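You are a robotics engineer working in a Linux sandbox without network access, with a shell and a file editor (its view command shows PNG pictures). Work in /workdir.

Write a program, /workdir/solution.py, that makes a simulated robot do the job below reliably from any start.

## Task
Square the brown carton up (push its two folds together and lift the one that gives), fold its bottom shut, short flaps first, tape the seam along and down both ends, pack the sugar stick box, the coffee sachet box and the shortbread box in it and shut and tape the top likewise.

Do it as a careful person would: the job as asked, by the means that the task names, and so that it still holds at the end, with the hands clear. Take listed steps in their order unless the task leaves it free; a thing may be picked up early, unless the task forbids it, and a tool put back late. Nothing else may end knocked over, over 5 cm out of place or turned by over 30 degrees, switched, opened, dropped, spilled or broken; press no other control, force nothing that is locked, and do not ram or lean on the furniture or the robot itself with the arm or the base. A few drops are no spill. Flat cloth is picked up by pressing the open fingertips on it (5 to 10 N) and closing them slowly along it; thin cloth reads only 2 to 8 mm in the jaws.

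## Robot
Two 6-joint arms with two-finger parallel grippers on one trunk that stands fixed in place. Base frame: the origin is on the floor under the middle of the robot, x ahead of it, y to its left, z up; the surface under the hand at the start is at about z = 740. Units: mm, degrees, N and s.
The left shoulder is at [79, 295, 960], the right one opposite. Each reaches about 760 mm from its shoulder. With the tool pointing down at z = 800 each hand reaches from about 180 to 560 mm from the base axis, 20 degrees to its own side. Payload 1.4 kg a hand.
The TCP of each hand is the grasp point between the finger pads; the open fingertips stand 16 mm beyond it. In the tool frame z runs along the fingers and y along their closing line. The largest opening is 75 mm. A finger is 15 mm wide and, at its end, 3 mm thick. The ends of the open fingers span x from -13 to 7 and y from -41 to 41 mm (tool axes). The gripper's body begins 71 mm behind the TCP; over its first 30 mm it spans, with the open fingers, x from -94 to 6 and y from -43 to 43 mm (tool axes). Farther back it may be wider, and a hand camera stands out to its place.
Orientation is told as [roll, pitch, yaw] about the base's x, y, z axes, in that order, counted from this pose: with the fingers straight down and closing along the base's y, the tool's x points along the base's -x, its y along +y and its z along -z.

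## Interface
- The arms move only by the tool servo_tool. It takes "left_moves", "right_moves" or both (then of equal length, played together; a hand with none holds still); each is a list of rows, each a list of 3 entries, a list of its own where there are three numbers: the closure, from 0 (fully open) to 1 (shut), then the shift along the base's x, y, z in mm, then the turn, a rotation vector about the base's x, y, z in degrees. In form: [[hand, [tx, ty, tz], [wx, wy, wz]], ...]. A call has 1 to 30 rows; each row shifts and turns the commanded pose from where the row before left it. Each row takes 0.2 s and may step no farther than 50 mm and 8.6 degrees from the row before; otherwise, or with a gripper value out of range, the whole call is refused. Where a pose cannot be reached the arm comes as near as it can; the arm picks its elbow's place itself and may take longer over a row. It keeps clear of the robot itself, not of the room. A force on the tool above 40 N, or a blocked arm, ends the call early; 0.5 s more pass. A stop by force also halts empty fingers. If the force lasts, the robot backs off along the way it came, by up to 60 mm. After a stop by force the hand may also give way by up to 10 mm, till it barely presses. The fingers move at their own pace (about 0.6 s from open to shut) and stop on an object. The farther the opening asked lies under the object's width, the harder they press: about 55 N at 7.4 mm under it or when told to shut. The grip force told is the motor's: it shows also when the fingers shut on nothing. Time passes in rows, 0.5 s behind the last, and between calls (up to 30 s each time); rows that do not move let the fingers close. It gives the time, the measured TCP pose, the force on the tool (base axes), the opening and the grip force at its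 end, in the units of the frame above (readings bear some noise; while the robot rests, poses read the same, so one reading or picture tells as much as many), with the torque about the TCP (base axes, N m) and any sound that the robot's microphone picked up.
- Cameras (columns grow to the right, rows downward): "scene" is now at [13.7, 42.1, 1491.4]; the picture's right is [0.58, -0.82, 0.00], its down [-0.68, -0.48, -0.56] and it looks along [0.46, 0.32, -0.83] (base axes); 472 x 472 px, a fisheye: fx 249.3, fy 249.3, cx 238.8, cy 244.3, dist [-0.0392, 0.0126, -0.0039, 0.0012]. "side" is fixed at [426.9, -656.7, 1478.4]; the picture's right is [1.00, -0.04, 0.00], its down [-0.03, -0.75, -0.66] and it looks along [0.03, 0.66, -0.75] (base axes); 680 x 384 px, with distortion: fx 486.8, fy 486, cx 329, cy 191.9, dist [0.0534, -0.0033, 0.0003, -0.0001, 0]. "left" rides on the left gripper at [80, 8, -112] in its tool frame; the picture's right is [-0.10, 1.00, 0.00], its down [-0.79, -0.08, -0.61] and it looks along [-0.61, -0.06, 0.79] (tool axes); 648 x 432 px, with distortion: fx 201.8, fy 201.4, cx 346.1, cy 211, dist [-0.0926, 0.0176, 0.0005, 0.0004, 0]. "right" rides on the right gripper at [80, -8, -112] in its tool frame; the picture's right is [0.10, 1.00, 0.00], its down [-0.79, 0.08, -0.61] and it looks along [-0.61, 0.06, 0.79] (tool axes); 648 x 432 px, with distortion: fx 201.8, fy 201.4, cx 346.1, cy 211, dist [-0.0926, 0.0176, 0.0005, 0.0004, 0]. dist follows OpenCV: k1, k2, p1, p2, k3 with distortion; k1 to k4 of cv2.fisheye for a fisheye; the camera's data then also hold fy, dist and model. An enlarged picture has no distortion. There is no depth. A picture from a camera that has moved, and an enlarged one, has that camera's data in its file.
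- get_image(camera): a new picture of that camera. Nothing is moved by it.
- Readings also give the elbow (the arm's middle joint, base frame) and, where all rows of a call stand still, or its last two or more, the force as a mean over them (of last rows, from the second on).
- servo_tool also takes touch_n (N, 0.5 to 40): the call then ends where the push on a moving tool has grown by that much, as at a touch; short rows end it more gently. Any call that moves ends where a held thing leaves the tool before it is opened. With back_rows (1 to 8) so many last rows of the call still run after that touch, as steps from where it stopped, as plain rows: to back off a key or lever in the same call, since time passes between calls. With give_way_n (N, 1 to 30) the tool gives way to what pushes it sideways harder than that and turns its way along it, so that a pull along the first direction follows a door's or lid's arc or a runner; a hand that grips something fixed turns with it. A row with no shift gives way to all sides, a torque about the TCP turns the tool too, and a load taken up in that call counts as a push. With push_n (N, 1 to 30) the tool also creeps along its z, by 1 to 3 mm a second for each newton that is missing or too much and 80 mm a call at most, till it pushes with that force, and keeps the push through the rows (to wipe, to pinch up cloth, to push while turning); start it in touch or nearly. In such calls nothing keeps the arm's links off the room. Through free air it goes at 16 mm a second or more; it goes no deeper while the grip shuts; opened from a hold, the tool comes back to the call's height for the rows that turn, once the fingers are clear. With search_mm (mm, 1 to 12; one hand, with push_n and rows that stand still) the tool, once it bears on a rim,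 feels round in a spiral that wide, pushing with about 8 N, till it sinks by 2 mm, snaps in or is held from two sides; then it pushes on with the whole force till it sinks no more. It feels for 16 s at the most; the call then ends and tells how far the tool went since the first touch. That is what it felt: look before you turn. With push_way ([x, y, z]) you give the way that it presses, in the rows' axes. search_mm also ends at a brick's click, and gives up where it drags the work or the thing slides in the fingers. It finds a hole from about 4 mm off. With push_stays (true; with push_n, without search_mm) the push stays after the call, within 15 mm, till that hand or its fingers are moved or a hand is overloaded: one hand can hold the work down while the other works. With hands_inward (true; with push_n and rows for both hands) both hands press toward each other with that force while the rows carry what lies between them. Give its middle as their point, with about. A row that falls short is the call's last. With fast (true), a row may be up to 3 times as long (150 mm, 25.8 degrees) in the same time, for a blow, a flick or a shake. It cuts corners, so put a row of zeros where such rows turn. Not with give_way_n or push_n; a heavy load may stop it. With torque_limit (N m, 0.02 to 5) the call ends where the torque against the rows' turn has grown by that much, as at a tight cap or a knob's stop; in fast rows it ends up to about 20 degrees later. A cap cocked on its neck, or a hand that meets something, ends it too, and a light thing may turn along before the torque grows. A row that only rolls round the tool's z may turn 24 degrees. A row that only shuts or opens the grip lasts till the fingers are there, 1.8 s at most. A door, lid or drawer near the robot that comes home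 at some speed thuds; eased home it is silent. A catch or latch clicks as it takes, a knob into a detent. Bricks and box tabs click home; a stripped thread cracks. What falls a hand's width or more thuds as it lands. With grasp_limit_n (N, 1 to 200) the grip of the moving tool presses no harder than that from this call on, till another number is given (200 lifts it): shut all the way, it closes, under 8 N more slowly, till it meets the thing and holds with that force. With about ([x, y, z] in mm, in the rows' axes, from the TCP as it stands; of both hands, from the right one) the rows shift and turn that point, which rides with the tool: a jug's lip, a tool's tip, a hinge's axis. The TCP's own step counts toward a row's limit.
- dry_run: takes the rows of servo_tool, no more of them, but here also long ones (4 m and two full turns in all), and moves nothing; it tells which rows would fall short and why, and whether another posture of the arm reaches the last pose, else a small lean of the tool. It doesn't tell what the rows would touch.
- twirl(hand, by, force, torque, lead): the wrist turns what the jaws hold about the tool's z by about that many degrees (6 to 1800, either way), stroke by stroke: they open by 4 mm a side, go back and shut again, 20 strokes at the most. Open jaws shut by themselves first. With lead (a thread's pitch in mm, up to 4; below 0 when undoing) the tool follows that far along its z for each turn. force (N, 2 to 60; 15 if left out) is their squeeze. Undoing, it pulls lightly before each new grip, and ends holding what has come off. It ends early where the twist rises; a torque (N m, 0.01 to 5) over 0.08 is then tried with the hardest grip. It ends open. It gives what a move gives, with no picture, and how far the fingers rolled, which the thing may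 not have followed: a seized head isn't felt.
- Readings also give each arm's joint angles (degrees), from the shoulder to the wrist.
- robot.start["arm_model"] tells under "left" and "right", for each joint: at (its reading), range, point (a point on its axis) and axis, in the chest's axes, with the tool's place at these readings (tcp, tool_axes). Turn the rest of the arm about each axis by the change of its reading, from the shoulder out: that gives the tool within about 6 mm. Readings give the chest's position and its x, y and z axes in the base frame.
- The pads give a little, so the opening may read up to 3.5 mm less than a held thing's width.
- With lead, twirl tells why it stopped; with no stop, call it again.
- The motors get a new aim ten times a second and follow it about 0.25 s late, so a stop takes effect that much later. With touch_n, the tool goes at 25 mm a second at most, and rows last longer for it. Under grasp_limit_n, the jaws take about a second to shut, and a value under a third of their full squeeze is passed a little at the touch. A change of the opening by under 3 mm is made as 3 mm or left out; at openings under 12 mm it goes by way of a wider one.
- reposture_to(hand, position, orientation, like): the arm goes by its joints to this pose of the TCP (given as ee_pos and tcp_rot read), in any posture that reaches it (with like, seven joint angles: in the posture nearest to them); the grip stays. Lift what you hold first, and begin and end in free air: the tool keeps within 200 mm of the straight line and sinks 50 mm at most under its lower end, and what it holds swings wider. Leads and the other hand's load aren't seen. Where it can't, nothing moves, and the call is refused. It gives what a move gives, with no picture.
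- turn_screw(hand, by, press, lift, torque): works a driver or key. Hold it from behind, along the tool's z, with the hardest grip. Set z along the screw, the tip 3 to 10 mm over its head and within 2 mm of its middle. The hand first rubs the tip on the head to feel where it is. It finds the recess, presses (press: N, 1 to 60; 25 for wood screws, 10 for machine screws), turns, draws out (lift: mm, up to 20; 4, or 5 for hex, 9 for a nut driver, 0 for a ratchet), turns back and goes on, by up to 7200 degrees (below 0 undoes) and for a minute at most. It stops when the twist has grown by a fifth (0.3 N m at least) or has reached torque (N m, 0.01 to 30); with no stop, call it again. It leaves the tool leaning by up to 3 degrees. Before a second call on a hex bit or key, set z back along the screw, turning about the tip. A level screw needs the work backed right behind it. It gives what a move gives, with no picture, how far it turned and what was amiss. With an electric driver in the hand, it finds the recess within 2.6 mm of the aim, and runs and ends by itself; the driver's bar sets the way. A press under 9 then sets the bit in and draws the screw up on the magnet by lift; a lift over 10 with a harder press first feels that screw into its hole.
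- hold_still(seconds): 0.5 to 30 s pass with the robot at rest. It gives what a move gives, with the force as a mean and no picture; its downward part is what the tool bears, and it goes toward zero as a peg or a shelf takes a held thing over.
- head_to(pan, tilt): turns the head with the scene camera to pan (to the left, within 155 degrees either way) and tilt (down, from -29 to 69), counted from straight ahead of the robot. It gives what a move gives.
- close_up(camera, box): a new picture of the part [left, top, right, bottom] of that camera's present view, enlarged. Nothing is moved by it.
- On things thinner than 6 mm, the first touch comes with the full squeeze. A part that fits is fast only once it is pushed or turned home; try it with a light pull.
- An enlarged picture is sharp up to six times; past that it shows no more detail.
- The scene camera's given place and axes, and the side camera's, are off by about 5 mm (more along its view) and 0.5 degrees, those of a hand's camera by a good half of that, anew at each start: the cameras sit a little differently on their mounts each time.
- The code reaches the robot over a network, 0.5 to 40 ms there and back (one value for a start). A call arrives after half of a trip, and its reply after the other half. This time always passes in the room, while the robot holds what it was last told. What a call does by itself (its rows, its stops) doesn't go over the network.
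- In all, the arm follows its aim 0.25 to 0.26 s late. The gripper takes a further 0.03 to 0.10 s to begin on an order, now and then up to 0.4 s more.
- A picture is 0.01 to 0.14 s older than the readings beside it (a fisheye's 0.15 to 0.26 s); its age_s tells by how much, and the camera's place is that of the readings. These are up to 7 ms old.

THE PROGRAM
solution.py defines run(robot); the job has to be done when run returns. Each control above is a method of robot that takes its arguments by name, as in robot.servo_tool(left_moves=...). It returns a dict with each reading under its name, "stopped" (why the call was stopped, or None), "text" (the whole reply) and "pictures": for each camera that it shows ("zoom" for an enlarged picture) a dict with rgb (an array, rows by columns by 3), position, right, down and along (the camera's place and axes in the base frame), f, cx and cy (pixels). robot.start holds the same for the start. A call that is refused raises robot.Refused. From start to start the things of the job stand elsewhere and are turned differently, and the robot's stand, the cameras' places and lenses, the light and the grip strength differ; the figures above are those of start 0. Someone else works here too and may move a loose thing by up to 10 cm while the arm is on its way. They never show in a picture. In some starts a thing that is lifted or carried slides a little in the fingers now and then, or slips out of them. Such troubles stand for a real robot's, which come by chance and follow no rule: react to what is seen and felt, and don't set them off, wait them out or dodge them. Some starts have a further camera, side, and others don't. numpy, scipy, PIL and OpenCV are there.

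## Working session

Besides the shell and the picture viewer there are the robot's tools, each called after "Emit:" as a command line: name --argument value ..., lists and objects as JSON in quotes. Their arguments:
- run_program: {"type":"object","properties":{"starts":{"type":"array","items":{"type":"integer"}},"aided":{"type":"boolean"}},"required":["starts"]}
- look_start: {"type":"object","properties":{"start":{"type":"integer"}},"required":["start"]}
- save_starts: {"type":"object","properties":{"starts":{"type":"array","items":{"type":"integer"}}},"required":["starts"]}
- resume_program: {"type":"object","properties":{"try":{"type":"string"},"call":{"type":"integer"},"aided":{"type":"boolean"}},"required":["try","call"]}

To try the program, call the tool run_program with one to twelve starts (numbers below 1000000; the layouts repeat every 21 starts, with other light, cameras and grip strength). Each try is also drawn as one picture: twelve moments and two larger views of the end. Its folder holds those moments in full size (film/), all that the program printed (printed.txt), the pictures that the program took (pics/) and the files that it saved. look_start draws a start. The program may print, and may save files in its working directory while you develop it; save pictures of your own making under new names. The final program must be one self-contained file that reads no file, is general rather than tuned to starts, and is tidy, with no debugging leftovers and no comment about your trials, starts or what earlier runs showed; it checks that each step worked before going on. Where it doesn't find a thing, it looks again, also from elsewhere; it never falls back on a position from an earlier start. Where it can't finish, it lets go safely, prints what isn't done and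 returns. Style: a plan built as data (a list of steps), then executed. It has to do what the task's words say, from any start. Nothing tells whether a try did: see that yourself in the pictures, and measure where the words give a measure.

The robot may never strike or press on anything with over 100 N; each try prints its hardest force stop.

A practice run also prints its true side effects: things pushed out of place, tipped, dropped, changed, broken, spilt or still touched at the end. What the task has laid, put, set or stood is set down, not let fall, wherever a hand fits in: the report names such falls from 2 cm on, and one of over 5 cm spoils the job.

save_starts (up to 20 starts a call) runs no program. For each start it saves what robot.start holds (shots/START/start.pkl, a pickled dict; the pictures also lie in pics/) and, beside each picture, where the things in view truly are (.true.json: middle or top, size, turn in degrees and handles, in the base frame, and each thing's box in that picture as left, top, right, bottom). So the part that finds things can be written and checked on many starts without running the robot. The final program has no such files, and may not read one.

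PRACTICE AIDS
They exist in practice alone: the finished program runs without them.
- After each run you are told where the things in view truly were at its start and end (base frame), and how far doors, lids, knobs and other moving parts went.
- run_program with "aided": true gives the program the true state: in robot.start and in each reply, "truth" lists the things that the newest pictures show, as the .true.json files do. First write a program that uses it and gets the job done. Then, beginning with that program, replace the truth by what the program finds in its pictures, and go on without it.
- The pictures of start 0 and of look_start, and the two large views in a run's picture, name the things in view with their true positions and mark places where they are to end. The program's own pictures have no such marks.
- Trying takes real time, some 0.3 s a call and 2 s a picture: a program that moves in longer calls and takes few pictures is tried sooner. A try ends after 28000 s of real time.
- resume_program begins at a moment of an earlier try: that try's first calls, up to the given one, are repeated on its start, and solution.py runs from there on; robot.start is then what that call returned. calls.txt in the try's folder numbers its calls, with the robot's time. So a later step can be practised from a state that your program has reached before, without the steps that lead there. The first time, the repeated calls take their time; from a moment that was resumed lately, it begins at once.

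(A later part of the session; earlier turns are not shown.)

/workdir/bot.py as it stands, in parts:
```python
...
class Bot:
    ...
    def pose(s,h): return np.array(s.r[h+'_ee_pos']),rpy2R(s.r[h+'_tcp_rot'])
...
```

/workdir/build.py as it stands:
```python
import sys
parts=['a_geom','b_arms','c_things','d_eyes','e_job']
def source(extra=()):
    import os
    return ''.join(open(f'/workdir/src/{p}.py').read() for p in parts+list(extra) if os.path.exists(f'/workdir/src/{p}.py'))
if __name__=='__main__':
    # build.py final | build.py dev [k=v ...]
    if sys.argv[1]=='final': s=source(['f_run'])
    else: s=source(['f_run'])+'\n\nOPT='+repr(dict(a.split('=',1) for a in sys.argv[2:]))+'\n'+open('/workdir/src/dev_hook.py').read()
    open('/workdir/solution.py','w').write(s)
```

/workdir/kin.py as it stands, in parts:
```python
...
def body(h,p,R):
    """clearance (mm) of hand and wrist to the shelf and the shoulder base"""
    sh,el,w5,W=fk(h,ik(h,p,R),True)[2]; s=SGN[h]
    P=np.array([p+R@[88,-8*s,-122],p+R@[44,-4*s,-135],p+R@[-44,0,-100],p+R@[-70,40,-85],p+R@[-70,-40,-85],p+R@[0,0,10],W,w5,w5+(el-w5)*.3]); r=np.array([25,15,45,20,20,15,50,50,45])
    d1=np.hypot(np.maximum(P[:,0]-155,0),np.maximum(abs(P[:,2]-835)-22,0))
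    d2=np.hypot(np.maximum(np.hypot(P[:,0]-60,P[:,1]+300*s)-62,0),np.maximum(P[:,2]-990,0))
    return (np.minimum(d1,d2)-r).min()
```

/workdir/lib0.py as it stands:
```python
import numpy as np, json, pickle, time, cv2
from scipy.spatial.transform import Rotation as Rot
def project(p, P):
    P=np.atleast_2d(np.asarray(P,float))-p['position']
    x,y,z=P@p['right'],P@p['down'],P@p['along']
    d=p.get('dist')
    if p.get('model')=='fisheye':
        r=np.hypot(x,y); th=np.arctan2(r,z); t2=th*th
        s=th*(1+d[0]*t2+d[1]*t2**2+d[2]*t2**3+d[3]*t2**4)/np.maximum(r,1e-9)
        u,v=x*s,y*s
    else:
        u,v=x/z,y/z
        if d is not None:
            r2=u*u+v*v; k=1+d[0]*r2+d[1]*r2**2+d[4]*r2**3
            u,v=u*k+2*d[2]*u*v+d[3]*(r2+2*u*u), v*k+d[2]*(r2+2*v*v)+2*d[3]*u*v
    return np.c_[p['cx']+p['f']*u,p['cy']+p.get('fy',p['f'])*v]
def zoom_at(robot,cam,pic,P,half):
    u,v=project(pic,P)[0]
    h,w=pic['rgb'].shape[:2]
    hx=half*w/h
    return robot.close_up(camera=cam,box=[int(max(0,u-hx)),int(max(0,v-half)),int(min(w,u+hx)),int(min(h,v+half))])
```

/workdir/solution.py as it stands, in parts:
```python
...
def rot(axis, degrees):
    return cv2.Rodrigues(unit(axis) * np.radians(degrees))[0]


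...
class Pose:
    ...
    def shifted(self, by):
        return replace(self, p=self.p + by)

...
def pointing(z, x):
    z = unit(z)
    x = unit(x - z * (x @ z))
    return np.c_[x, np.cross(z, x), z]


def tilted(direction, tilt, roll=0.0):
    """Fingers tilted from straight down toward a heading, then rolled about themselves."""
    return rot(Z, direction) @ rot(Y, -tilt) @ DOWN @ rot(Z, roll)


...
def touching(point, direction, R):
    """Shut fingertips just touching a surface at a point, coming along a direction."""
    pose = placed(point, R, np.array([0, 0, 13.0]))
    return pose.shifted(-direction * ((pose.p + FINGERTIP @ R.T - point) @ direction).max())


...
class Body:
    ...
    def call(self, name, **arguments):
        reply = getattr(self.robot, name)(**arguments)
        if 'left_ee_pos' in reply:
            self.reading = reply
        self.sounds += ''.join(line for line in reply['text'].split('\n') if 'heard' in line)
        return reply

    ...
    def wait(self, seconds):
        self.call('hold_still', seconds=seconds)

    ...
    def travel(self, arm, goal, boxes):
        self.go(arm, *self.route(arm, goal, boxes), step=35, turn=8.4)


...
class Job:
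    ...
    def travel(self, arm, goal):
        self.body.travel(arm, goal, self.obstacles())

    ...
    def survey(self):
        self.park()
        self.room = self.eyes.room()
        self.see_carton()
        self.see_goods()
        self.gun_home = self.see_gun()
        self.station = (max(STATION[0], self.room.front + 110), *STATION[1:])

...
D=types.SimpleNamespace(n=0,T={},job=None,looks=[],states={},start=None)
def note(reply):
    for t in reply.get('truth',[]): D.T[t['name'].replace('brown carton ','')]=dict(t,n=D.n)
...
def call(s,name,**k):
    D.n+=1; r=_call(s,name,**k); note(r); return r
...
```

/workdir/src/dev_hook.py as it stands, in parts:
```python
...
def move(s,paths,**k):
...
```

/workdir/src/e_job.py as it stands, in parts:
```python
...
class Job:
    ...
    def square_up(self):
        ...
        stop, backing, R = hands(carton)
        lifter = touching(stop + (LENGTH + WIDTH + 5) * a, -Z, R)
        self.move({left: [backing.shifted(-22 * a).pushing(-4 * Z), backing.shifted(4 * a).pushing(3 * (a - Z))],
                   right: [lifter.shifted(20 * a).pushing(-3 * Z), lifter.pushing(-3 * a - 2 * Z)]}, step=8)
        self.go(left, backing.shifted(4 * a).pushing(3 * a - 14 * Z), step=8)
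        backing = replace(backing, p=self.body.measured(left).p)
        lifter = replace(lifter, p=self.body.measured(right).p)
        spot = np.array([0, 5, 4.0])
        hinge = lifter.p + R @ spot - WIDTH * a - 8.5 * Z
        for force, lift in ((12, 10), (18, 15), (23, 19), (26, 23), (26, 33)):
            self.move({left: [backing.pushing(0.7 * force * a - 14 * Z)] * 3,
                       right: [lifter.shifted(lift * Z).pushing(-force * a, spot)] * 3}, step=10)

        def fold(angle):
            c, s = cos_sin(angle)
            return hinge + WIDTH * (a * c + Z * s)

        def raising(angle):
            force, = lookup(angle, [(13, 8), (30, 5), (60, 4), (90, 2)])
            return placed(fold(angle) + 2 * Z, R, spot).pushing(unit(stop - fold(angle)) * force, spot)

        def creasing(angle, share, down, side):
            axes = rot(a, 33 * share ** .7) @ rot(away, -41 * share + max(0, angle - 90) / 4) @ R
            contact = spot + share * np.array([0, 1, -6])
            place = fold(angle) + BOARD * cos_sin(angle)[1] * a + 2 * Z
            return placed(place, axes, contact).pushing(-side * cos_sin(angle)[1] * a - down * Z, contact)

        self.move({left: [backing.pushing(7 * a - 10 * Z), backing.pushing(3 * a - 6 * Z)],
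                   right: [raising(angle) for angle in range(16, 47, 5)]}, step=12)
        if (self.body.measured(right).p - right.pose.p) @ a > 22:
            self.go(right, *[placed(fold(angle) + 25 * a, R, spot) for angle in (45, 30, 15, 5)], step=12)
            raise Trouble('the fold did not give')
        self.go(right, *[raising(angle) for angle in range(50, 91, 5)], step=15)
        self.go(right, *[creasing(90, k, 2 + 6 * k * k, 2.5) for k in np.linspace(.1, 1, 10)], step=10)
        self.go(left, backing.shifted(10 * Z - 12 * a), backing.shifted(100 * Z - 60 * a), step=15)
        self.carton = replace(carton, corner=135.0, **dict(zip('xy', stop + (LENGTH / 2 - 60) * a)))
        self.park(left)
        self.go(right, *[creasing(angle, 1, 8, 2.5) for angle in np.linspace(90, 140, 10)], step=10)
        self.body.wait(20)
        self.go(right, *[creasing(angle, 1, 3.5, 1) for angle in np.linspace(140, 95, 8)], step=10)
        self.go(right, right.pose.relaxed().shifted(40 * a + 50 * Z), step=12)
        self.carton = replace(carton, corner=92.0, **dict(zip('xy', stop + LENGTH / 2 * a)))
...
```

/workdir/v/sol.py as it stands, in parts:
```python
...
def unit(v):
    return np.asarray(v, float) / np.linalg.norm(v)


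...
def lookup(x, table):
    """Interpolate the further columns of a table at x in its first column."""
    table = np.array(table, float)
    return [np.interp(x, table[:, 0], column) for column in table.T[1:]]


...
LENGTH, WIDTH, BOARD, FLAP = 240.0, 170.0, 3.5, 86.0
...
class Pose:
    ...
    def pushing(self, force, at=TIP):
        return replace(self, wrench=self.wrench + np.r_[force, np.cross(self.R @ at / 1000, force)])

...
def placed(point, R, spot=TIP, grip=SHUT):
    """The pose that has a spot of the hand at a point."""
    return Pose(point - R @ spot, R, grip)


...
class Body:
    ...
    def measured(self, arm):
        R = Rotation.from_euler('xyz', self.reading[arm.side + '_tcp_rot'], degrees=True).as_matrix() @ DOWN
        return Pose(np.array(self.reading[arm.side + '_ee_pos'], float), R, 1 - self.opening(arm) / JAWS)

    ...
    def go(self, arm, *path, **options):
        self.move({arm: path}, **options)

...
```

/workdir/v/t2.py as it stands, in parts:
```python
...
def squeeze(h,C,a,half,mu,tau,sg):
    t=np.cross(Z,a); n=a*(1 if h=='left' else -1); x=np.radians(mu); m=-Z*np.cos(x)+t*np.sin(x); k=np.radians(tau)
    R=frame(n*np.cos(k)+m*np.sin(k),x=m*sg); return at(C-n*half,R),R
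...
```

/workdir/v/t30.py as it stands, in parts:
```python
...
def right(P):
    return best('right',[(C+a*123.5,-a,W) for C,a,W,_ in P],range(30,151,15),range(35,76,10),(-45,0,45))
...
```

```bash
cd /workdir && sed -n 305,330p src/e_job.py; cat dry2.py; cat runs/026_start1/solution.py; cat runs/037_start1/solution.py; ls runs | tail -5; cat last.sh
```

```text
        self.packed[name] = True
        self.park()

    def square_up(self):
        """Push the two folds together, lift the one that gives, and crease the tube well past square."""
        left, right = self.left, self.right

        def hands(carton):
            a, away = carton.a, np.cross(Z, carton.a)
            stop = carton.at(-LENGTH / 2 - WIDTH / 2 * cos_sin(carton.corner)[0]) * [1, 1, 0] + TABLE * Z
            upright = pointing(-Z, -away)
            leaning = left.eased(touching(stop - 3 * a, -Z, rot(away, -32) @ upright), TIP, 14).R
            return stop, touching(stop - 3 * a, -Z, leaning), rot(away, -4) @ upright

        def waiting(carton):
            stop, pose, R = hands(carton)
            return {left: pose.shifted(35 * Z - 22 * carton.a),
                    right: touching(stop + (LENGTH + WIDTH + 25) * carton.a + 35 * Z, -Z, R)}

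        carton = self.approach(self.see_carton, waiting)
        a, away = carton.a, np.cross(Z, carton.a)
        stop, backing, R = hands(carton)
        lifter = touching(stop + (LENGTH + WIDTH + 5) * a, -Z, R)
        self.move({left: [backing.shifted(-22 * a).pushing(-4 * Z), backing.shifted(4 * a).pushing(3 * (a - Z))],
                   right: [lifter.shifted(20 * a).pushing(-3 * Z), lifter.pushing(-3 * a - 2 * Z)]}, step=8)
        self.go(left, backing.shifted(4 * a).pushing(3 * a - 14 * Z), step=8)
"""offline run of the plan with a fake robot and perfect eyes"""
import sys,json,glob,types,warnings; sys.path.insert(0,'/workdir'); warnings.simplefilter('ignore')
import build,numpy as np
from scipy.spatial import cKDTree
import geo
M=types.ModuleType('sol'); sys.modules['sol']=M; exec(compile(build.source(),'sol','exec'),M.__dict__); globals().update({k:v for k,v in M.__dict__.items() if not k.startswith('__')})
np.set_printoptions(precision=1,suppress=True,linewidth=200)
EDGE=dict(enumerate([(250,735),(260,520),(200,600),(245,530),(295,440),(330,530),(240,600),(210,620),(340,470),(205,500),(265,550),(225,520),(300,520),(205,600),(340,540),(270,500),(270,500),(200,520),(230,600),(215,600),(270,460)]))
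def truth(s):
    T={}
    for f in glob.glob(f'/workdir/shots/{s}/pics/*.true.json'):
        for t in json.load(open(f))['things']: T[t['name']]=t
    return T
class FakeEyes:
    S=1
    def __init__(s,body): s.T=truth(s.S)
    def room(s): return types.SimpleNamespace(front=EDGE[s.S][0],left=EDGE[s.S][1],fixtures=[])
    def carton(s,g):
        if g: return g
        l,r=[np.array(s.T['brown carton '+k+' wall']['centre']) for k in ('left','right')]; c=(l+r)/2
        return Carton(c[0],c[1],heading(r-l),90.,2.)
    def goods(s,names,g): return {k:g[k] if k in g else on_table(*s.T[k]['centre'][:2],s.T[k]['yaw'],GOODS[k]) for k in names}
    def gun(s,g): return g or on_table(602,-500,18,GUN_SIZE)
    def roller(s,spot): return spot
    def __getattr__(s,n): return lambda *a,**k: True
M.Eyes=FakeEyes
def gap(L,R):
    A=geo.hand('left',L.p,L.R,75*(1-L.grip)); B=geo.hand('right',R.p,R.R,75*(1-R.grip)); fat=lambda k:16 if k in('wrist','fore') else 0
    if np.linalg.norm(L.p-R.p)>520: return (99,)
    return min((round(cKDTree(P).query(Q)[0].min()-fat(k)-fat(m)),k,m) for k,P in A.items() for m,Q in B.items())
class Fake:
    def __init__(s):
        s.t=0; s.start={'text':'','stopped':None,'pictures':{}}
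        for h,p in (('left',[330,220,1000]),('right',[270,-60,960])): s.start.update({h+'_ee_pos':p,h+'_tcp_rot':[0,0,0],h+'_grip_width':75})
    def servo_tool(s,**k):
        s.t+=.5+.2*max(len(k.get(h+'_moves',[])) for h in ('left','right')); return dict(s.start,text='heard: rip, snap')
    def hold_still(s,seconds): s.t+=seconds; return s.start
LOG=[]; CHECK=True
_move=Body.move
def line():
    f=sys._getframe(2); out=[]
    while f:
        if f.f_code.co_filename=='sol' and f.f_code.co_name not in('go','move','travel'): out.append(f'{f.f_code.co_name}:{f.f_lineno}')
        f=f.f_back
    return '<'.join(out[:2])
def move(s,paths,**k):
    job=JOB[0]; where=line(); cur={a:a.pose for a in s.arms}; aim={a:a.aim for a in s.arms}; worst={'m':(99,),'gap':(99,),'body':(99,),'err':(0,),'gun':(99,)}; hit={}
    for i in range(max(map(len,paths.values()))):
        for a,p in paths.items():
            q=p[min(i,len(p)-1)]; m=a.margin(q); worst['m']=min(worst['m'],(round(m),a.side,i,'q%d'%np.argmin(np.minimum(a.joints(q)-JOINT_LOW,JOINT_HIGH-a.joints(q)))))
            if m<0: LOG.append((where,worst,hit)); raise Trouble(f'reach {where} {worst["m"]}')
            prev=aim[a]; cur[a]=q; aim[a]=a.command(q); worst['err']=max(worst['err'],(round(np.linalg.norm(aim[a].p-q.p)),a.side))
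            mid=Pose((prev.p+aim[a].p)/2,turned(turn_between(prev.R,aim[a].R)/2)@prev.R)
            worst['m']=min(worst['m'],(round(a.margin(aim[a])),a.side,i,'cmd'),(round(a.margin(mid)),a.side,i,'mid'))
            worst['body']=min(worst['body'],(round(min(geo.body(a.side,x.p,x.R) for x in (q,aim[a]))),a.side))
            if CHECK and job.carton and not (s.opening(a)<6 and q.grip==1 and s.holding.get(a)):
                Hn=geo.hand(a.side,q.p,q.R,75*(1-q.grip))
                for j,b in enumerate(job.carton.panels()):
                    for nm,P in Hn.items():
                        if nm[0]=='f' and nm!='fore': continue
                        d=b.distance(P).min()
                        if d<5: key=f'{a.side[0]}{nm}/{SIDES[j//3][0]}{"Wud"[j%3]}'; hit[key]=min(hit.get(key,99),round(d))
        if CHECK:
            worst['gap']=min(worst['gap'],gap(aim[s.left],aim[s.right]))
            if len(s.right.load):
                G=s.right.load; P=cur[s.right].p+G[:,:3]@cur[s.right].R.T; L=cur[s.left]
                worst['gun']=min(worst['gun'],(round((cKDTree(np.concatenate(list(geo.hand('left',L.p,L.R,75*(1-L.grip)).values()))).query(P)[0]-G[:,3]).min()),))
    LOG.append((where,worst,hit)); _move(s,paths,**k)
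Body.move=move; Body.holding={}
Body.measured=lambda s,a:a.pose.relaxed() if a.pose else Pose(np.array(s.reading[a.side+'_ee_pos'],float),DOWN,0)
def opening(s,a):
    f=sys._getframe(1).f_code.co_name
    return {'shut_on_flap':2.8,'take_gun':21.8,'take_box':50}.get(f,75)
Body.opening=opening
JOB=[None]
_drag=Job.drag_nearer
def drag(job,name):
    P=[]; go=job.go
    def spy(arm,*p,**k): P.append(p[0].p+p[0].R@TIP); go(arm,*p,**k)
    job.go=spy; _drag(job,name); job.go=go; b=job.goods[name]; d=(P[-1]-P[0])*[1,1,0]; e=(P[0]-b.centre)*[1,1,0]; r=np.linalg.norm(e)
    w=np.exp(-np.linalg.norm(d)/60); e2=unit(unit(e)*w+unit(d)*(1-w)); c=P[-1]-e2*r
    job.goods[name]=on_table(c[0],c[1],heading(e2),b.size); print('    drag',name,b.centre[:2],'->',c[:2])
Job.drag_nearer=drag
_carry=Job.carry_aside
def carry(job,name,place): print('    carry',name,job.goods[name].centre[:2],'->',place.centre[:2],round(heading(place.axes[:,0]))); _carry(job,name,place)
Job.carry_aside=carry
def show():
    for w,x,hit in LOG:
        out=[f'{k}{v}' for k,v in x.items() if (v[0]>95 if k=='err' else v[0]<{'m':4,'gap':35,'body':5,'gun':20}[k])]
        if out or hit: print('   ',w,*out,hit or '')
    LOG.clear()
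def newjob(S):
    FakeEyes.S=S; r=Fake(); job=Job(r); JOB[0]=job; return job,r
def run(S,upto=99,quiet=False):
    job,r=newjob(S)
    for name,step,*a in M.PLAN[:upto]:
        try: step(job,*a)
        except Trouble as e: show(); print(S,name,'TROUBLE',e); return
        show()
        if not quiet: print(S,name,'t=%.0f'%r.t)
if __name__=='__main__':
    for S in sys.argv[2:]: run(int(S),int(sys.argv[1]),len(sys.argv)>3)
import sys,warnings; sys.path.insert(0,'/workdir'); warnings.simplefilter('ignore')
from bot import *
def run(robot):
    b=Bot(robot); b.resume('025_start1',13)
    c=np.array([472,-63,740.]); y=np.radians(-86); a=np.array([np.cos(y),np.sin(y),0]); t=np.cross(Z,a)
    RL=rot(t,-32)@frame(-Z,y=-a); RR=rot(t,-4)@frame(-Z,y=-a)
    oL=(0,-3,16); oR=(0,5,4)
    def P(al,s=170,h=None):
        x=np.radians(al); return (c+a*120+Z*3.5 if h is None else h)+s*(a*np.cos(x)+Z*np.sin(x))
    def st():
        T=b.T['brown carton']; print('     al',b.T['right wall']['now'],b.T['left wall']['now'],T['centre'],T['yaw'],T['tilt'])
    Lf=c-a*120; pl=at(Lf+Z*3.2,RL,oL)
    b.go(left=ff('left',pl,RL,-Z*6+a*3),right=ff('right',at(P(13)+Z*3,RR,oR),RR,-a*5,oR),step=15); st()
    b.go(right=[ff('right',at(P(x)+Z*2,RR,oR),RR,unit(Lf-P(x))*np.interp(x,[13,60,90],[5,4,2]),oR) for x in range(20,91,5)],step=15); st()
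    RL2=rot(t,-80)@frame(-Z,y=-a)
    b.go(left=[(at(Lf+Z*10-a*3,RL,oL),RL),(at(Lf+Z*70-a*3,RL,oL),),(at(Lf+Z*70-a*3,RL2,oL),RL2)],step=15); st(); b.pic('side')
    def both(al,push):
        x=np.radians(al); h=Lf+a*240+Z*3.5-a*66/np.tan(x); R=rot(t,-4-max(0,al-90)*.5)@frame(-Z,y=-a)
        return ff('right',at(P(al,h=h)+a*2,R,oR),R,(-a*np.sin(x)+Z*np.cos(x)-Z*.5)*push,oR)
    for goal in (110,125,140):
        b.go(right=[both(x,2) for x in np.linspace(90,goal,8)],step=15); st()
        if goal==140: b.pic('side')
        b.go(right=[both(x,0) for x in np.linspace(goal,75,10)],step=15); st()
        b.call('hold_still',seconds=2); st()
import sys; sys.path.insert(0,'/workdir')
from lab import *
def run(robot):
    b=Lab(robot); b.resume('032_start1',18)
    b.go(left=[(b.cmd['left'][0]+[0,40,80],),([300,350,950],R0)],step=40); b.st('left away')
    C,B=b.pose3(); a=A(yaw(B[:,0])); t=np.cross(Z,a); hinge=C*[1,1,0]+a*120+Z*743.5; o=np.array([0,6,-2.])
    def P(al,down,side):
        c,s=cs(al); R=rot(a,33)@rot(t,-45+max(0,al-90)*.25)@frame(-Z,y=-a)
        return ff('right',at(hinge+170*(a*c+Z*s)+a*3.5*s+Z*2,R,o),R,-a*side*s-Z*down,o)
    lo=90
    for goal in (120,135,150):
        b.go(right=[P(x,8,2.5) for x in np.linspace(lo,goal,10)],step=10); b.st(f'goal {goal}')
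        b.call('hold_still',seconds=20); b.st('  held')
        b.go(right=[P(x,np.interp(x,[95,goal],[3,4]),1) for x in np.linspace(goal,95,10)],step=10); b.st('  back')
        if goal==150: break
        b.go(right=[P(x,0,0) for x in np.linspace(95,60,8)],step=10); b.st('  let go')
        b.go(right=[P(x,np.interp(x,[60,90],[2,8]),2) for x in np.linspace(60,90,8)],step=10); b.st('  again')
        C,B=b.pose3(); hinge=np.array(b.T['brown carton']['centre'])*[1,1,0]+a*120+Z*743.5
    p=b.cmd['right'][0]; b.go(right=(p+a*40+Z*50,),step=10); b.st('off')
    b.call('hold_still',seconds=20); b.st('  free')
082_start1
083_start1
084_start1
085_start1
086_start1
#!/bin/bash
# last.sh cols scale pattern [slice]  -> montage of newest run's pictures
R=${RUN:-$(ls -d runs/* | sort -t/ -k2 -V | tail -1)}
F=$(ls $R/pics/*$3*.png | grep -v /000_ | sed -n "${4:-1,\$}p")
python3 mont.py v/a.png $1 $2 $F
```

```bash
cd /workdir && cat runs/025_start1/solution.py; cat runs/025_start1/printed.txt | tail -30; cat runs/026_start1/printed.txt | tail -30; cat runs/086_start1/printed.txt
```

```text
import sys,warnings; sys.path.insert(0,'/workdir'); warnings.simplefilter('ignore')
from bot import *
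def run(robot):
    b=Bot(robot); b.call('head_to',pan=-10,tilt=52); b.pic('scene')
    T=b.T['brown carton']; c=np.array(T['centre']); c[2]=740; y=np.radians(T['yaw']); a=np.array([np.cos(y),np.sin(y),0]); t=np.cross(Z,a)
    RL=rot(t,-32)@rot(a,0)@frame(-Z,y=-a); RR=rot(t,-4)@frame(-Z,y=-a)
    print(RL[:,2],RR[:,2])
    oL=(0,-3,16); oR=(0,5,6)
    Lf=c-a*120; Rf=c+a*290
    pl=at(Lf+Z*3.2,RL,oL); pr=at(Rf+Z*12,RR,oR)
    b.go(left=[(pl-a*12+Z*120,RL,1),(pl-a*12+Z*12,)],right=[(pr+a*15+Z*120,RR,1),(pr+a*15+Z*12,)],step=40,turn=8)
    b.go(left=ff('left',pl-a*12,RL,-Z*4),right=(pr+a*15,),step=8)
    b.go(left=ff('left',pl+a*4,RL,-Z*3+a*3),step=8); b.angles()
    b.go(left=ff('left',pl+a*4,RL,-Z*14+a*3),step=8); b.angles()
    pl=b.pose('left')[0]
    for f,dz in ((5,0),(12,10),(16,12),(20,14),(24,16),(28,18),(28,30)):
        b.go(left=ff('left',pl,RL,-Z*14+a*f*.7),right=[ff('right',pr+Z*dz,RR,-a*f,oR),(None,),(None,)],step=10,tag=f'f{f} dz{dz}'); b.angles()
        print('      tilt L',rv(RL,b.pose('left')[1])@t,'R',rv(RR,b.pose('right')[1])@t,'dR',(b.pose('right')[0]-pr)@np.c_[a,t,Z],'dL',(b.pose('left')[0]-pl)@np.c_[a,t,Z])
[ 0.  -0.5 -0.8] [ 0.  -0.1 -1. ]
#3 t=4.4  l p[467.9  81.4 771.1] e[ 1.9 -1.5  3.9] er[ 0.1 -0.4  0. ] F[ 0.5 -0.1  2.7] w0.0 | r p[ 485.7 -368.5  775.7] e[3.9 0.9 5.4] er[ 0.2 -0.2 -0.1] F[-9.1  1.3  2.1] w0.0 
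#4 t=5.8  l p[463.6  86.2 755.6] e[ 3.9 -3.8 15.3] er[-1.2 -0.4  0.1] F[ 1.9 -0.2  4.1] w0.0 | r p[ 484.4 -368.9  762.4] e[2.6 0.5 4.1] er[ 0.2 -0.2  0. ] F[-0.6  0.2  0.2] w0.0 
#5 t=7.1  l p[461.5  62.5 755.6] e[0.  2.3 6.4] er[ 0.6  0.1 -0.3] F[-12.5   3.    4.2] w0.0 
   truth [471.0, -66.0, 742.0] -88.0 0  bW=178.0 lW=2.0 rW=2.0
#6 t=9.1  l p[461.3  64.4 753.2] e[ 19.1 -17.2  44.8] er[-6.6 -2.6  0.7] F[ 3.7 -0.7 13.1] w0.0 
   truth [471.0, -66.0, 742.0] -88.0 0  bW=178.0 lW=2.0 rW=2.0
#7 t=10.8 f5 dz0 l p[460.5  63.3 753.5] e[ 23.3 -14.1  45.6] er[-6.3 -2.7  0.9] F[ 2.4  3.  14.7] w0.0 | r p[ 482.5 -354.5  757.5] e[  3.  -24.1   0.7] er[-3.5 -0.6 -1.1] F[ 3.4 -5.8  0.2] w0.0 
   truth [470.0, -66.0, 742.0] -87.0 0  bW=178.0 lW=2.0 rW=2.0
      tilt L -0.1989515332148594 R 0.5985933795723822 dR [ 0.2  1.2 -0.8] dL [ 1.1 -0.8  0.3]
#8 t=12.5 f12 dz10 l p[459.9  62.1 753.9] e[22.4  4.7 37.7] er[-3.1 -2.   2.2] F[-2.   7.6 13.6] w0.0 | r p[ 484.4 -351.4  763.1] e[  8.7 -54.4  -3.5] er[-9.2 -2.1 -1.4] F[ -0.1 -11.8  -0.6] w0.0 
   truth [471.0, -65.0, 744.0] -87.0 1  bW=178.0 lW=2.0 rW=2.0
      tilt L -0.49999682688980013 R 0.5944824131372505 dR [-2.9  3.2  4.8] dL [ 2.2 -1.5  0.7]
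#9 t=13.9 f16 dz12 l p[459.7  61.4 754.6] e[22.5 15.3 33.4] er[-1.  -1.3  3.1] F[ 1.9 10.  13.3] w0.0 | r p[ 486.3 -349.7  766. ] e[ 13.6 -71.6  -3.3] er[-12.6  -3.1  -1.4] F[  1.5 -14.5  -1.1] w0.0 
   truth [472.0, -65.0, 744.0] -86.0 1  bW=178.0 lW=2.0 rW=2.0
      tilt L -0.5023447713492623 R 0.4938724363961803 dR [-4.5  5.2  7.7] dL [ 2.9 -1.7  1.4]
#10 t=15.2 f20 dz14 l p[459.4  61.  754.8] e[22.9 26.1 28.2] er[ 0.9 -1.1  3.7] F[-1.  12.3 13.4] w0.0 | r p[ 487.2 -347.6  770.6] e[ 18.  -88.2  -2.1] er[-15.6  -4.1  -1.4] F[  0.  -16.4   0.3] w0.0 
   truth [472.0, -65.0, 745.0] -86.0 1  bW=176.8 lW=3.2 rW=3.2
      tilt L -0.6023424867056683 R 0.6936848303527945 dR [-6.6  6.2 12.3] dL [ 3.3 -2.   1.6]
#11 t=16.6 f24 dz16 l p[458.6  60.7 755.1] e[23.1 36.8 23. ] er[ 3.1 -0.6  4.3] F[-1.9 15.1 11.7] w0.0 | r p[ 487.9 -345.2  772.2] e[  22.6 -104.2   -4.6] er[-18.5  -5.2  -1.2] F[  1.  -20.4  -0.5] w0.0 
   truth [472.0, -64.0, 742.0] -86.0 0  bW=173.0 lW=7.0 rW=7.0
      tilt L -0.4020793672313273 R 0.8954198781660851 dR [-9.   6.9 13.9] dL [ 3.6 -2.8  1.9]
#12 t=17.9 f28 dz18 l p[458.2  60.4 755.5] e[24.1 47.4 17.6] er[ 5.3 -0.4  5.2] F[ 2.4 17.3 11.7] w0.0 | r p[ 488.6 -342.8  775.5] e[  27.7 -119.9   -5.9] er[-21.6  -6.4  -1.3] F[  3.6 -23.5   1.3] w0.0 
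   truth [472.0, -63.0, 742.0] -86.0 0  bW=171.8 lW=8.2 rW=8.2
      tilt L -0.30417660557532505 R 0.9947028344806772 dR [-11.3   7.7  17.2] dL [ 3.9 -3.2  2.3]
#13 t=19.2 f28 dz30 l p[458.1  60.5 755.4] e[24.  47.5 17.5] er[ 5.3 -0.4  5.2] F[ 1.6 17.3 12.7] w0.0 | r p[ 488.4 -340.6  788.9] e[  27.1 -117.7   -4.7] er[-21.2  -6.5  -1.3] F[  3.4 -23.1   1.7] w0.0 
   truth [472.0, -63.0, 742.0] -86.0 0  bW=167.2 lW=12.8 rW=12.8
      tilt L -0.30417660557532505 R 1.3943182793754774 dR [-13.5   7.6  30.6] dL [ 3.8 -3.3  2.2]
#14 t=21.5  l p[459.4  64.8 755.1] e[ 6.2 -2.1 17. ] er[-1.6 -0.5  0.6] F[2.3 1.1 4.7] w0.0 | r p[ 493.  -348.7  790.8] e[  3.1 -20.4   3.3] er[-3.8 -1.1 -0.7] F[-10.3  -3.7   1.2] w0.0 
     al 7.1 7.1 [473.0, -63.0, 747.0] -85.0 3
#15 t=25.2  r p[ 482.7 -193.1  924.3] e[  2.7 -13.6   7.8] er[-2.4 -1.1  0.1] F[-16.4  -7.4  -2.3] w0.0 
     al 88.5 88.5 [474.0, -65.0, 743.0] -85.0 1
#16 t=28.6  l p[465.8  77.9 809.8] e[ 3.5  2.  -0. ] er[0.5 0.1 0.9] F[1.4 2.4 2.5] w0.0 
     al 98.8 98.8 [471.0, -54.0, 774.0] -83.0 15
!! margin  right -11.9 7 8 [ 22.9  69.   15.3  99.9 101.7  19.4]
#18 t=30.2  r p[ 480.7 -171.8  917.9] e[  3.  -27.3  15.3] er[ 5.  -1.1  0.3] F[-2.1 -2.8  1. ] w0.0  right hand out of reach, approached as far as the arm can: row 5 (row 5: joint 4 at its end (1 is at the shoulder); short by 6.0 mm and 2.0 degrees)
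     al 106.3 106.3 [471.0, -54.0, 774.0] -83.0 16
!! margin  right -12.8 0 10 [ 22.3  68.5  15.2 100.8 103.3  18.8]
#19 t=32.7  r p[ 483.  -237.4  916.6] e[  0.3 -21.7   4.6] er[ 4.7  0.7 -0.2] F[4.6 0.3 1.4] w0.0 
     al 82.6 82.6 [474.0, -54.0, 777.0] -82.0 14
     al 82.5 82.5 [474.0, -54.0, 777.0] -82.0 14
!! margin  right -11.9 6 34 [ 22.9  69.   15.3  99.9 101.7  19.4]
#22 t=43.1  r p[ 754.6  -10.3 1032.5] e[  2.6 -26.7   9.6] er[-0.4 -3.3  4.7] F[11.9  2.9 -0.7] w0.0 
     al 95.3 95.3 [631.0, 33.0, 807.0] -64.0 32
!! margin  right -9.5 30 37 [ 21.8  65.1  21.5  97.5 102.5  18.2]
#24 t=51.8  r p[ 481.6 -237.2  916.6] e[ -1.1 -21.5   4.6] er[ 5.5  0.8 -0.2] F[5.1 0.8 0.3] w0.0 
     al 40.7 40.7 [616.0, 3.0, 778.0] -72.0 18
     al 40.7 40.7 [616.0, 3.0, 778.0] -72.0 18
!! margin  right -5.1 4 37 [21.  61.7 28.1 93.1 99.1 17.3]
#27 t=63.0  r p[ 743.6   -3.2 1045.6] e[  1.7 -24.    1.7] er[-1.  -2.4  5.3] F[ 4.5  1.9 -1.1] w0.0 
     al 38.7 38.7 [615.0, 1.0, 778.0] -73.0 18
!! margin  right -5.7 34 39 [ 20.3  61.   28.5  93.7 100.5  16.6]
#30 t=71.9  r p[ 481.6 -238.8  919.9] e[ -1.1 -23.1   7.9] er[5.6 0.8 0.1] F[-2.3  0.9 -0.9] w0.0 
     al 38.7 38.7 [615.0, 1.0, 778.0] -73.0 18
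     al 38.7 38.7 [615.0, 1.0, 778.0] -73.0 18
0 #8 t=12 look round: (475,-145) yaw -88 tip 90 al 2   
1 #9 t=12 set the goods ready: (475,-145) yaw -88 tip 90 al 2   
   12 approach:604 (475,-145) yaw -88 tip 90 al 2  el[ 0. -1.  3.] 
   13 approach:604 (475,-145) yaw -88 tip 90 al 2  er[2. 1. 3.] 
   15 square_up:821 (475,-147) yaw -88 tip 90 al 2  el[-3.  0.  1.] er[ 1. -2.  1.] 
   16 square_up:823 (475,-147) yaw -88 tip 90 al 2  el[-3.  2. -2.] 
   17 square_up:829 (476,-146) yaw -87 tip 90 al 2  el[-1. -2.  1.] er[ 1.  6. -5.] 
   18 square_up:829 (476,-145) yaw -87 tip 90 roll 2 dz 6 al 2  el[-4. -2.  2.] er[ 4. 10. -4.] 
   19 square_up:829 (478,-144) yaw -87 tip 90 al 7  el[-4. -2.  2.] er[ 5. 13. -3.] 
   20 square_up:829 (478,-143) yaw -86 tip 90 al 9  el[-5. -3.  2.] er[ 7. 15. -2.] 
   21 square_up:829 (478,-142) yaw -86 tip 90 al 13  el[-5. -3.  2.] er[ 7. 17.  0.] 
   22 square_up:846 (476,-134) yaw -86 tip 90 roll 13 dz 45 al 10  el[-3.  0.  2.] er[  5. -23.  -0.] 
   23 square_up:849 (474,-146) yaw -87 tip 28 dz -117 al 2  er[ 1. -1.  4.] 
FAILED square the carton up: the fold did not give | 23 (474,-146) yaw -87 tip 28 dz -117 al 2 
```

```bash
cd /workdir && python3 - <<'EOF'
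import re
p='src/e_job.py'; s=open(p).read()
s=s.replace("hinge = lifter.p + R @ spot - WIDTH * a - 8.5 * Z","hinge = lifter.p + R @ spot - (WIDTH + 7) * a - 8.5 * Z")
s=s.replace("""        def raising(angle):
            force, = lookup(angle, [(13, 8), (30, 5), (60, 4), (90, 2)])
            return placed(fold(angle) + 2 * Z, R, spot).pushing(unit(stop - fold(angle)) * force, spot)
""","""        def squeeze(angle):
            return np.interp(angle, (15, 30, 45, 60, 90), (21, 14, 9, 5.5, 2.5))

        def raising(angle):
            return placed(fold(angle) + 2 * Z, R, spot).pushing(unit(stop - fold(angle)) * squeeze(angle), spot)

        def raise_fold(angles):
            self.move({left: [backing.pushing(0.7 * squeeze(angle) * a - min(14, 4 + squeeze(angle)) * Z) for angle in angles],
                       right: [raising(angle) for angle in angles]}, step=12)
""")
s=s.replace("""        self.move({left: [backing.pushing(7 * a - 10 * Z), backing.pushing(3 * a - 6 * Z)],
                   right: [raising(angle) for angle in range(16, 47, 5)]}, step=12)
        if (self.body.measured(right).p - right.pose.p) @ a > 22:""","""        raise_fold(range(15, 46, 3))
        if (self.body.measured(right).p - right.pose.p) @ a > 16:""")
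s=s.replace("""        self.go(right, *[raising(angle) for angle in range(50, 91, 5)], step=15)
""","""        raise_fold(range(50, 91, 5))
""")
open(p,'w').write(s)
EOF
python3 build.py dev v=square_up,stand_up upto=5
```

```text
(no output)
```

Emit:
run_program --starts '[1]' --aided true

```text
start 1: the program ran to its end; ended at 31 s after 15 calls; force stops 1, the hardest at 40 N; side effects: none; picture: runs/087_start1/film.png
truly, at the start (base frame, mm): brown carton middle [471.0, -60.0, 742.0], turned -88.0 degrees; sugar stick box middle [330.0, 179.0, 758.0], turned 31.0 degrees; brown carton inside top [427.0, -62.0, 828.0], turned -88.0 degrees; coffee sachet box middle [462.0, 197.0, 760.0], turned -97.0 degrees; shortbread box middle [582.0, 190.0, 757.0], turned 12.0 degrees; brown carton left bottom flap middle [380.0, -29.0, 749.0], turned to 0.0 degrees (shut 90.0, open 0.0); brown carton front bottom flap middle [377.0, -64.0, 742.0], turned to 0.0 degrees (shut 90.0, open 0.0); brown carton back bottom flap middle [384.0, -234.0, 752.0], turned to 0.0 degrees (shut 90.0, open 0.0); brown carton left wall middle [470.0, -25.0, 749.0], turned to 2.0 degrees (shut 90.0, open 0.0); brown carton right bottom flap middle [390.0, -269.0, 745.0], turned to -0.0 degrees (shut 90.0, open 0.0); brown carton back wall middle [478.0, -230.0, 752.0], turned to 178.0 degrees (shut 90.0, open 0.0); brown carton left top flap middle [559.0, -21.0, 749.0], turned to 0.0 degrees (shut 90.0, open 0.0); brown carton right wall middle [480.0, -265.0, 745.0], turned to 2.0 degrees (shut 90.0, open 0.0); brown carton front top flap middle [565.0, -56.0, 742.0], turned to 0.0 degrees (shut 90.0, open 0.0); brown carton back top flap middle [572.0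, -226.0, 752.0], turned to 0.0 degrees (shut 90.0, open 0.0); brown carton right top flap middle [570.0, -261.0, 745.0], turned to -0.0 degrees (shut 90.0, open 0.0)
truly, at the end (base frame, mm): brown carton middle [471.0, -69.0, 742.0], turned -87.0 degrees; sugar stick box middle [330.0, 179.0, 758.0], turned 31.0 degrees; brown carton inside top [427.0, -71.0, 828.0], turned -87.0 degrees; coffee sachet box middle [462.0, 197.0, 760.0], turned -97.0 degrees; shortbread box middle [582.0, 190.0, 757.0], turned 12.0 degrees; brown carton right wall middle [480.0, -274.0, 745.0], turned to 2.0 degrees (shut 90.0, open 0.0); brown carton left wall middle [470.0, -34.0, 749.0], turned to 2.0 degrees (shut 90.0, open 0.0); brown carton back wall middle [479.0, -239.0, 752.0], turned to 178.0 degrees (shut 90.0, open 0.0); brown carton right bottom flap middle [390.0, -278.0, 745.0], turned to -0.0 degrees (shut 90.0, open 0.0); brown carton right top flap middle [570.0, -270.0, 745.0], turned to -0.0 degrees (shut 90.0, open 0.0); brown carton left bottom flap middle [380.0, -38.0, 749.0], turned to 0.0 degrees (shut 90.0, open 0.0); brown carton left top flap middle [559.0, -30.0, 749.0], turned to 0.0 degrees (shut 90.0, open 0.0); brown carton back bottom flap middle [385.0, -243.0, 752.0], turned to 0.0 degrees (shut 90.0, open 0.0); brown carton back top flap middle [572.0, -235.0, 752.0], turned to 0.0 degrees (shut 90.0, open 0.0); brown carton front bottom flap middle [377.0, -73.0, 742.0], turned to 0.0 degrees (shut 90.0, open 0.0); red tape gun middle [602.0, -469.0, 769.0], turned 18.0 degrees
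truly, parts that move: brown carton left bottom flap turns from 90 (shut) to 0 (open) degrees: 0 at the start, 0 to 0 on the way, 0 at the end; brown carton front bottom flap turns from 90 (shut) to 0 (open) degrees: 0 at the start, 0 to 0 on the way, 0 at the end; brown carton back bottom flap turns from 90 (shut) to 0 (open) degrees: 0 at the start, 0 to 0 on the way, 0 at the end; brown carton left wall turns from 90 (shut) to 0 (open) degrees: 2 at the start, 2 to 2 on the way, 2 at the end; brown carton right bottom flap turns from 90 (shut) to 0 (open) degrees: -0 at the start, -0 to -0 on the way, -0 at the end; brown carton back wall turns from 90 (shut) to 0 (open) degrees: 178 at the start, 178 to 178 on the way, 178 at the end; brown carton left top flap turns from 90 (shut) to 0 (open) degrees: 0 at the start, 0 to 0 on the way, 0 at the end; brown carton right wall turns from 90 (shut) to 0 (open) degrees: 2 at the start, 2 to 2 on the way, 2 at the end
0 #8 t=12 look round: (475,-145) yaw -88 tip 90 al 2   
1 #9 t=12 set the goods ready: (475,-145) yaw -88 tip 90 al 2   
   12 approach:604 (475,-145) yaw -88 tip 90 al 2  el[ 0. -2.  3.] 
   13 approach:604 (475,-145) yaw -88 tip 90 al 2  er[1. 2. 3.] 
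  !! 15 ['square_up:821'] stopped in row 13 (left hand): the force on the tool passed its limit at 40 N (the readings are from after the stop); the commanded pose is now the measured one
FAILED square the carton up: stopped in row 13 (left hand): the force on the tool passed its limit at 40 N (the readings are from after the stop); the commanded pose is now the measured one | 15 (475,-154) yaw -88 tip 90 al 2
```

```bash
cd /workdir && ls runs/087_start1 && tail -3 runs/087_start1/calls.txt | cut -c1-1500; sed -n 15p runs/086_start1/calls.txt | cut -c1-1500
```

```text
calls.txt
film
film.png
looks.pkl
pics
printed.txt
solution.py
states.pkl
13 27.4 s servo_tool
14 27.4 s close_up
15 30.7 s servo_tool
15 30.4 s servo_tool
```

View /workdir/runs/087_start1/film.png

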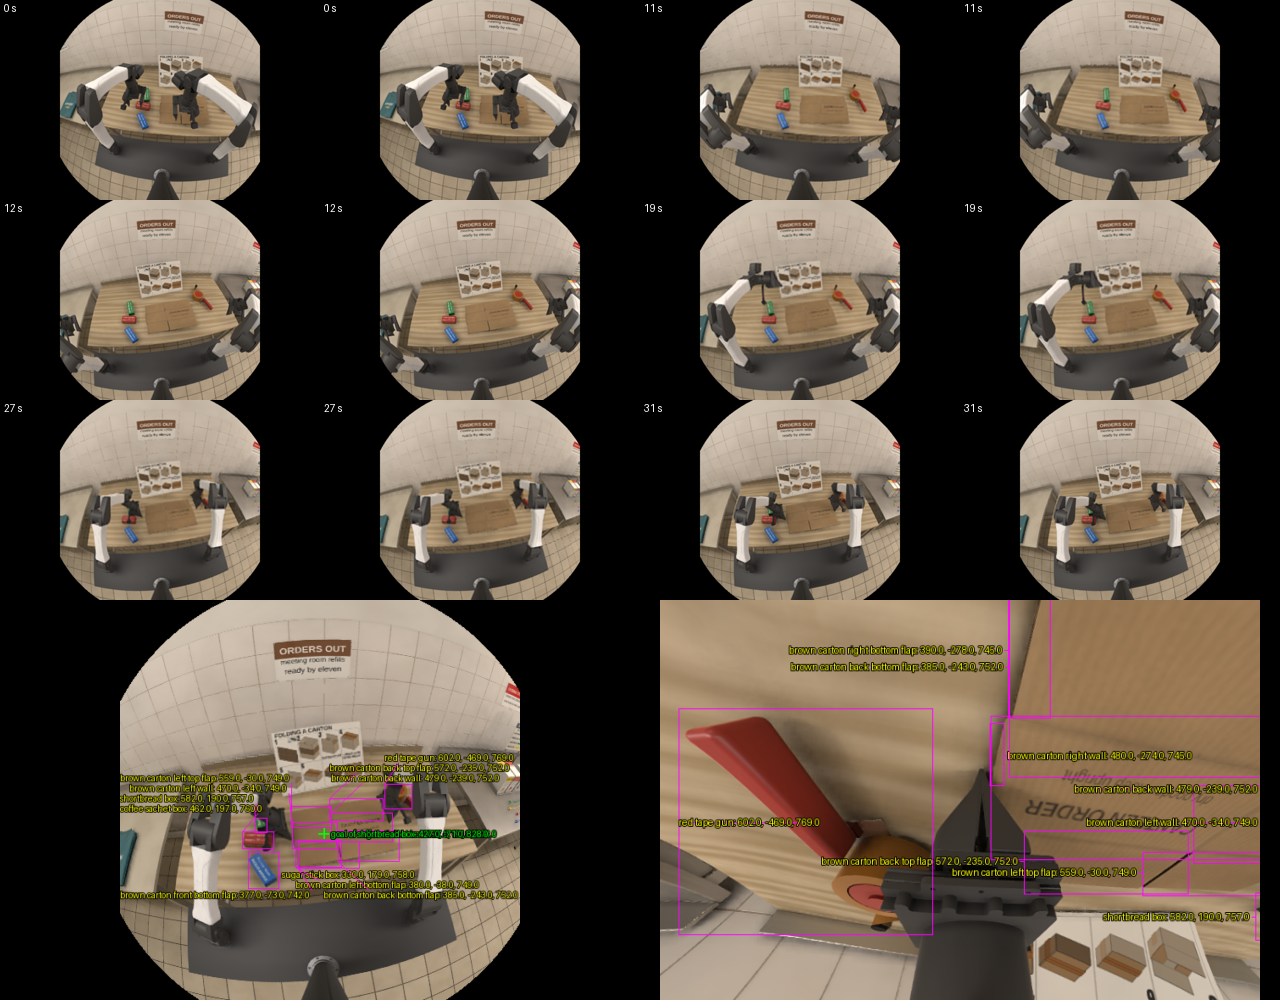

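```bash
cd /workdir && cat >> build.py <<'EOF'
    for a in sys.argv[2:]:
        if a.startswith('exp='): open('/workdir/solution.py','a').write('\n'+open(a[4:]).read())
EOF
cat > v/e1.py <<'EOF'
def run(robot):
    note(robot.start); job=D.job=Job(robot); D.step=''; b=job.body; L,R=b.arms
    job.survey(); c=job.carton; a=c.a; away=np.cross(Z,a)
    def st(tag,r=None):
        print(tag,*[f"{h.side[0]} e{(b.measured(h).p-h.pose.p).round()} F{np.round(b.reading[h.side+'_wrist_force'])}" for h in b.arms])
    P=np.array([300,40,740.]); P=np.array([640,60,740.])*0+np.array([330,75,740.])+0
    P=np.array([470,100,740.])
    Rl=rot(away,-32)@pointing(-Z,-away); pl=touching(P,-Z,Rl)
    job.travel(L,pl.shifted(35*Z))
    for f in (4,4,2,2):
        try:
            job.go(L,pl.pushing(-f*Z),step=8); st('down')
            job.go(L,pl.shifted(26*a).pushing(-f*Z+3*a),step=8); st('slid')
        except Trouble as e: print(e); st('stop')
        job.go(L,pl.shifted(20*Z))
    job.go(L,pl.pushing(-14*Z),step=8); st('press'); b.wait(1); st('press')
    pr=touching(np.array([350,-420,740.]),-Z,tilted(0,10)); job.travel(R,pr.shifted(30*Z)); st('r over')
    r=b.call('servo_tool',right_moves=[[1,[0,0,-10],[0,0,0]]]*20); print(r['text'][:400]); st('after ram'); b.wait(1); st('later')
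    r=b.call('servo_tool',left_moves=[[1,[0,0,0],[0,0,0]]]*3); st('left zero rows')
    r=b.call('servo_tool',right_moves=[[1,[0,0,10],[0,0,0]]]*4); st('r up')
    r=b.call('servo_tool',right_moves=[[1,[0,0,-10],[0,0,0]]]*20,left_moves=[[1,[0,0,0],[0,0,0]]]*20); print(r['text'][:400]); st('after ram both'); b.wait(1); st('later')
    r=b.call('servo_tool',left_moves=[[1,[0,0,0],[0,0,0]]]*3); st('left zero rows')
EOF
python3 build.py dev exp=v/e1.py
```

```text
(no output)
```

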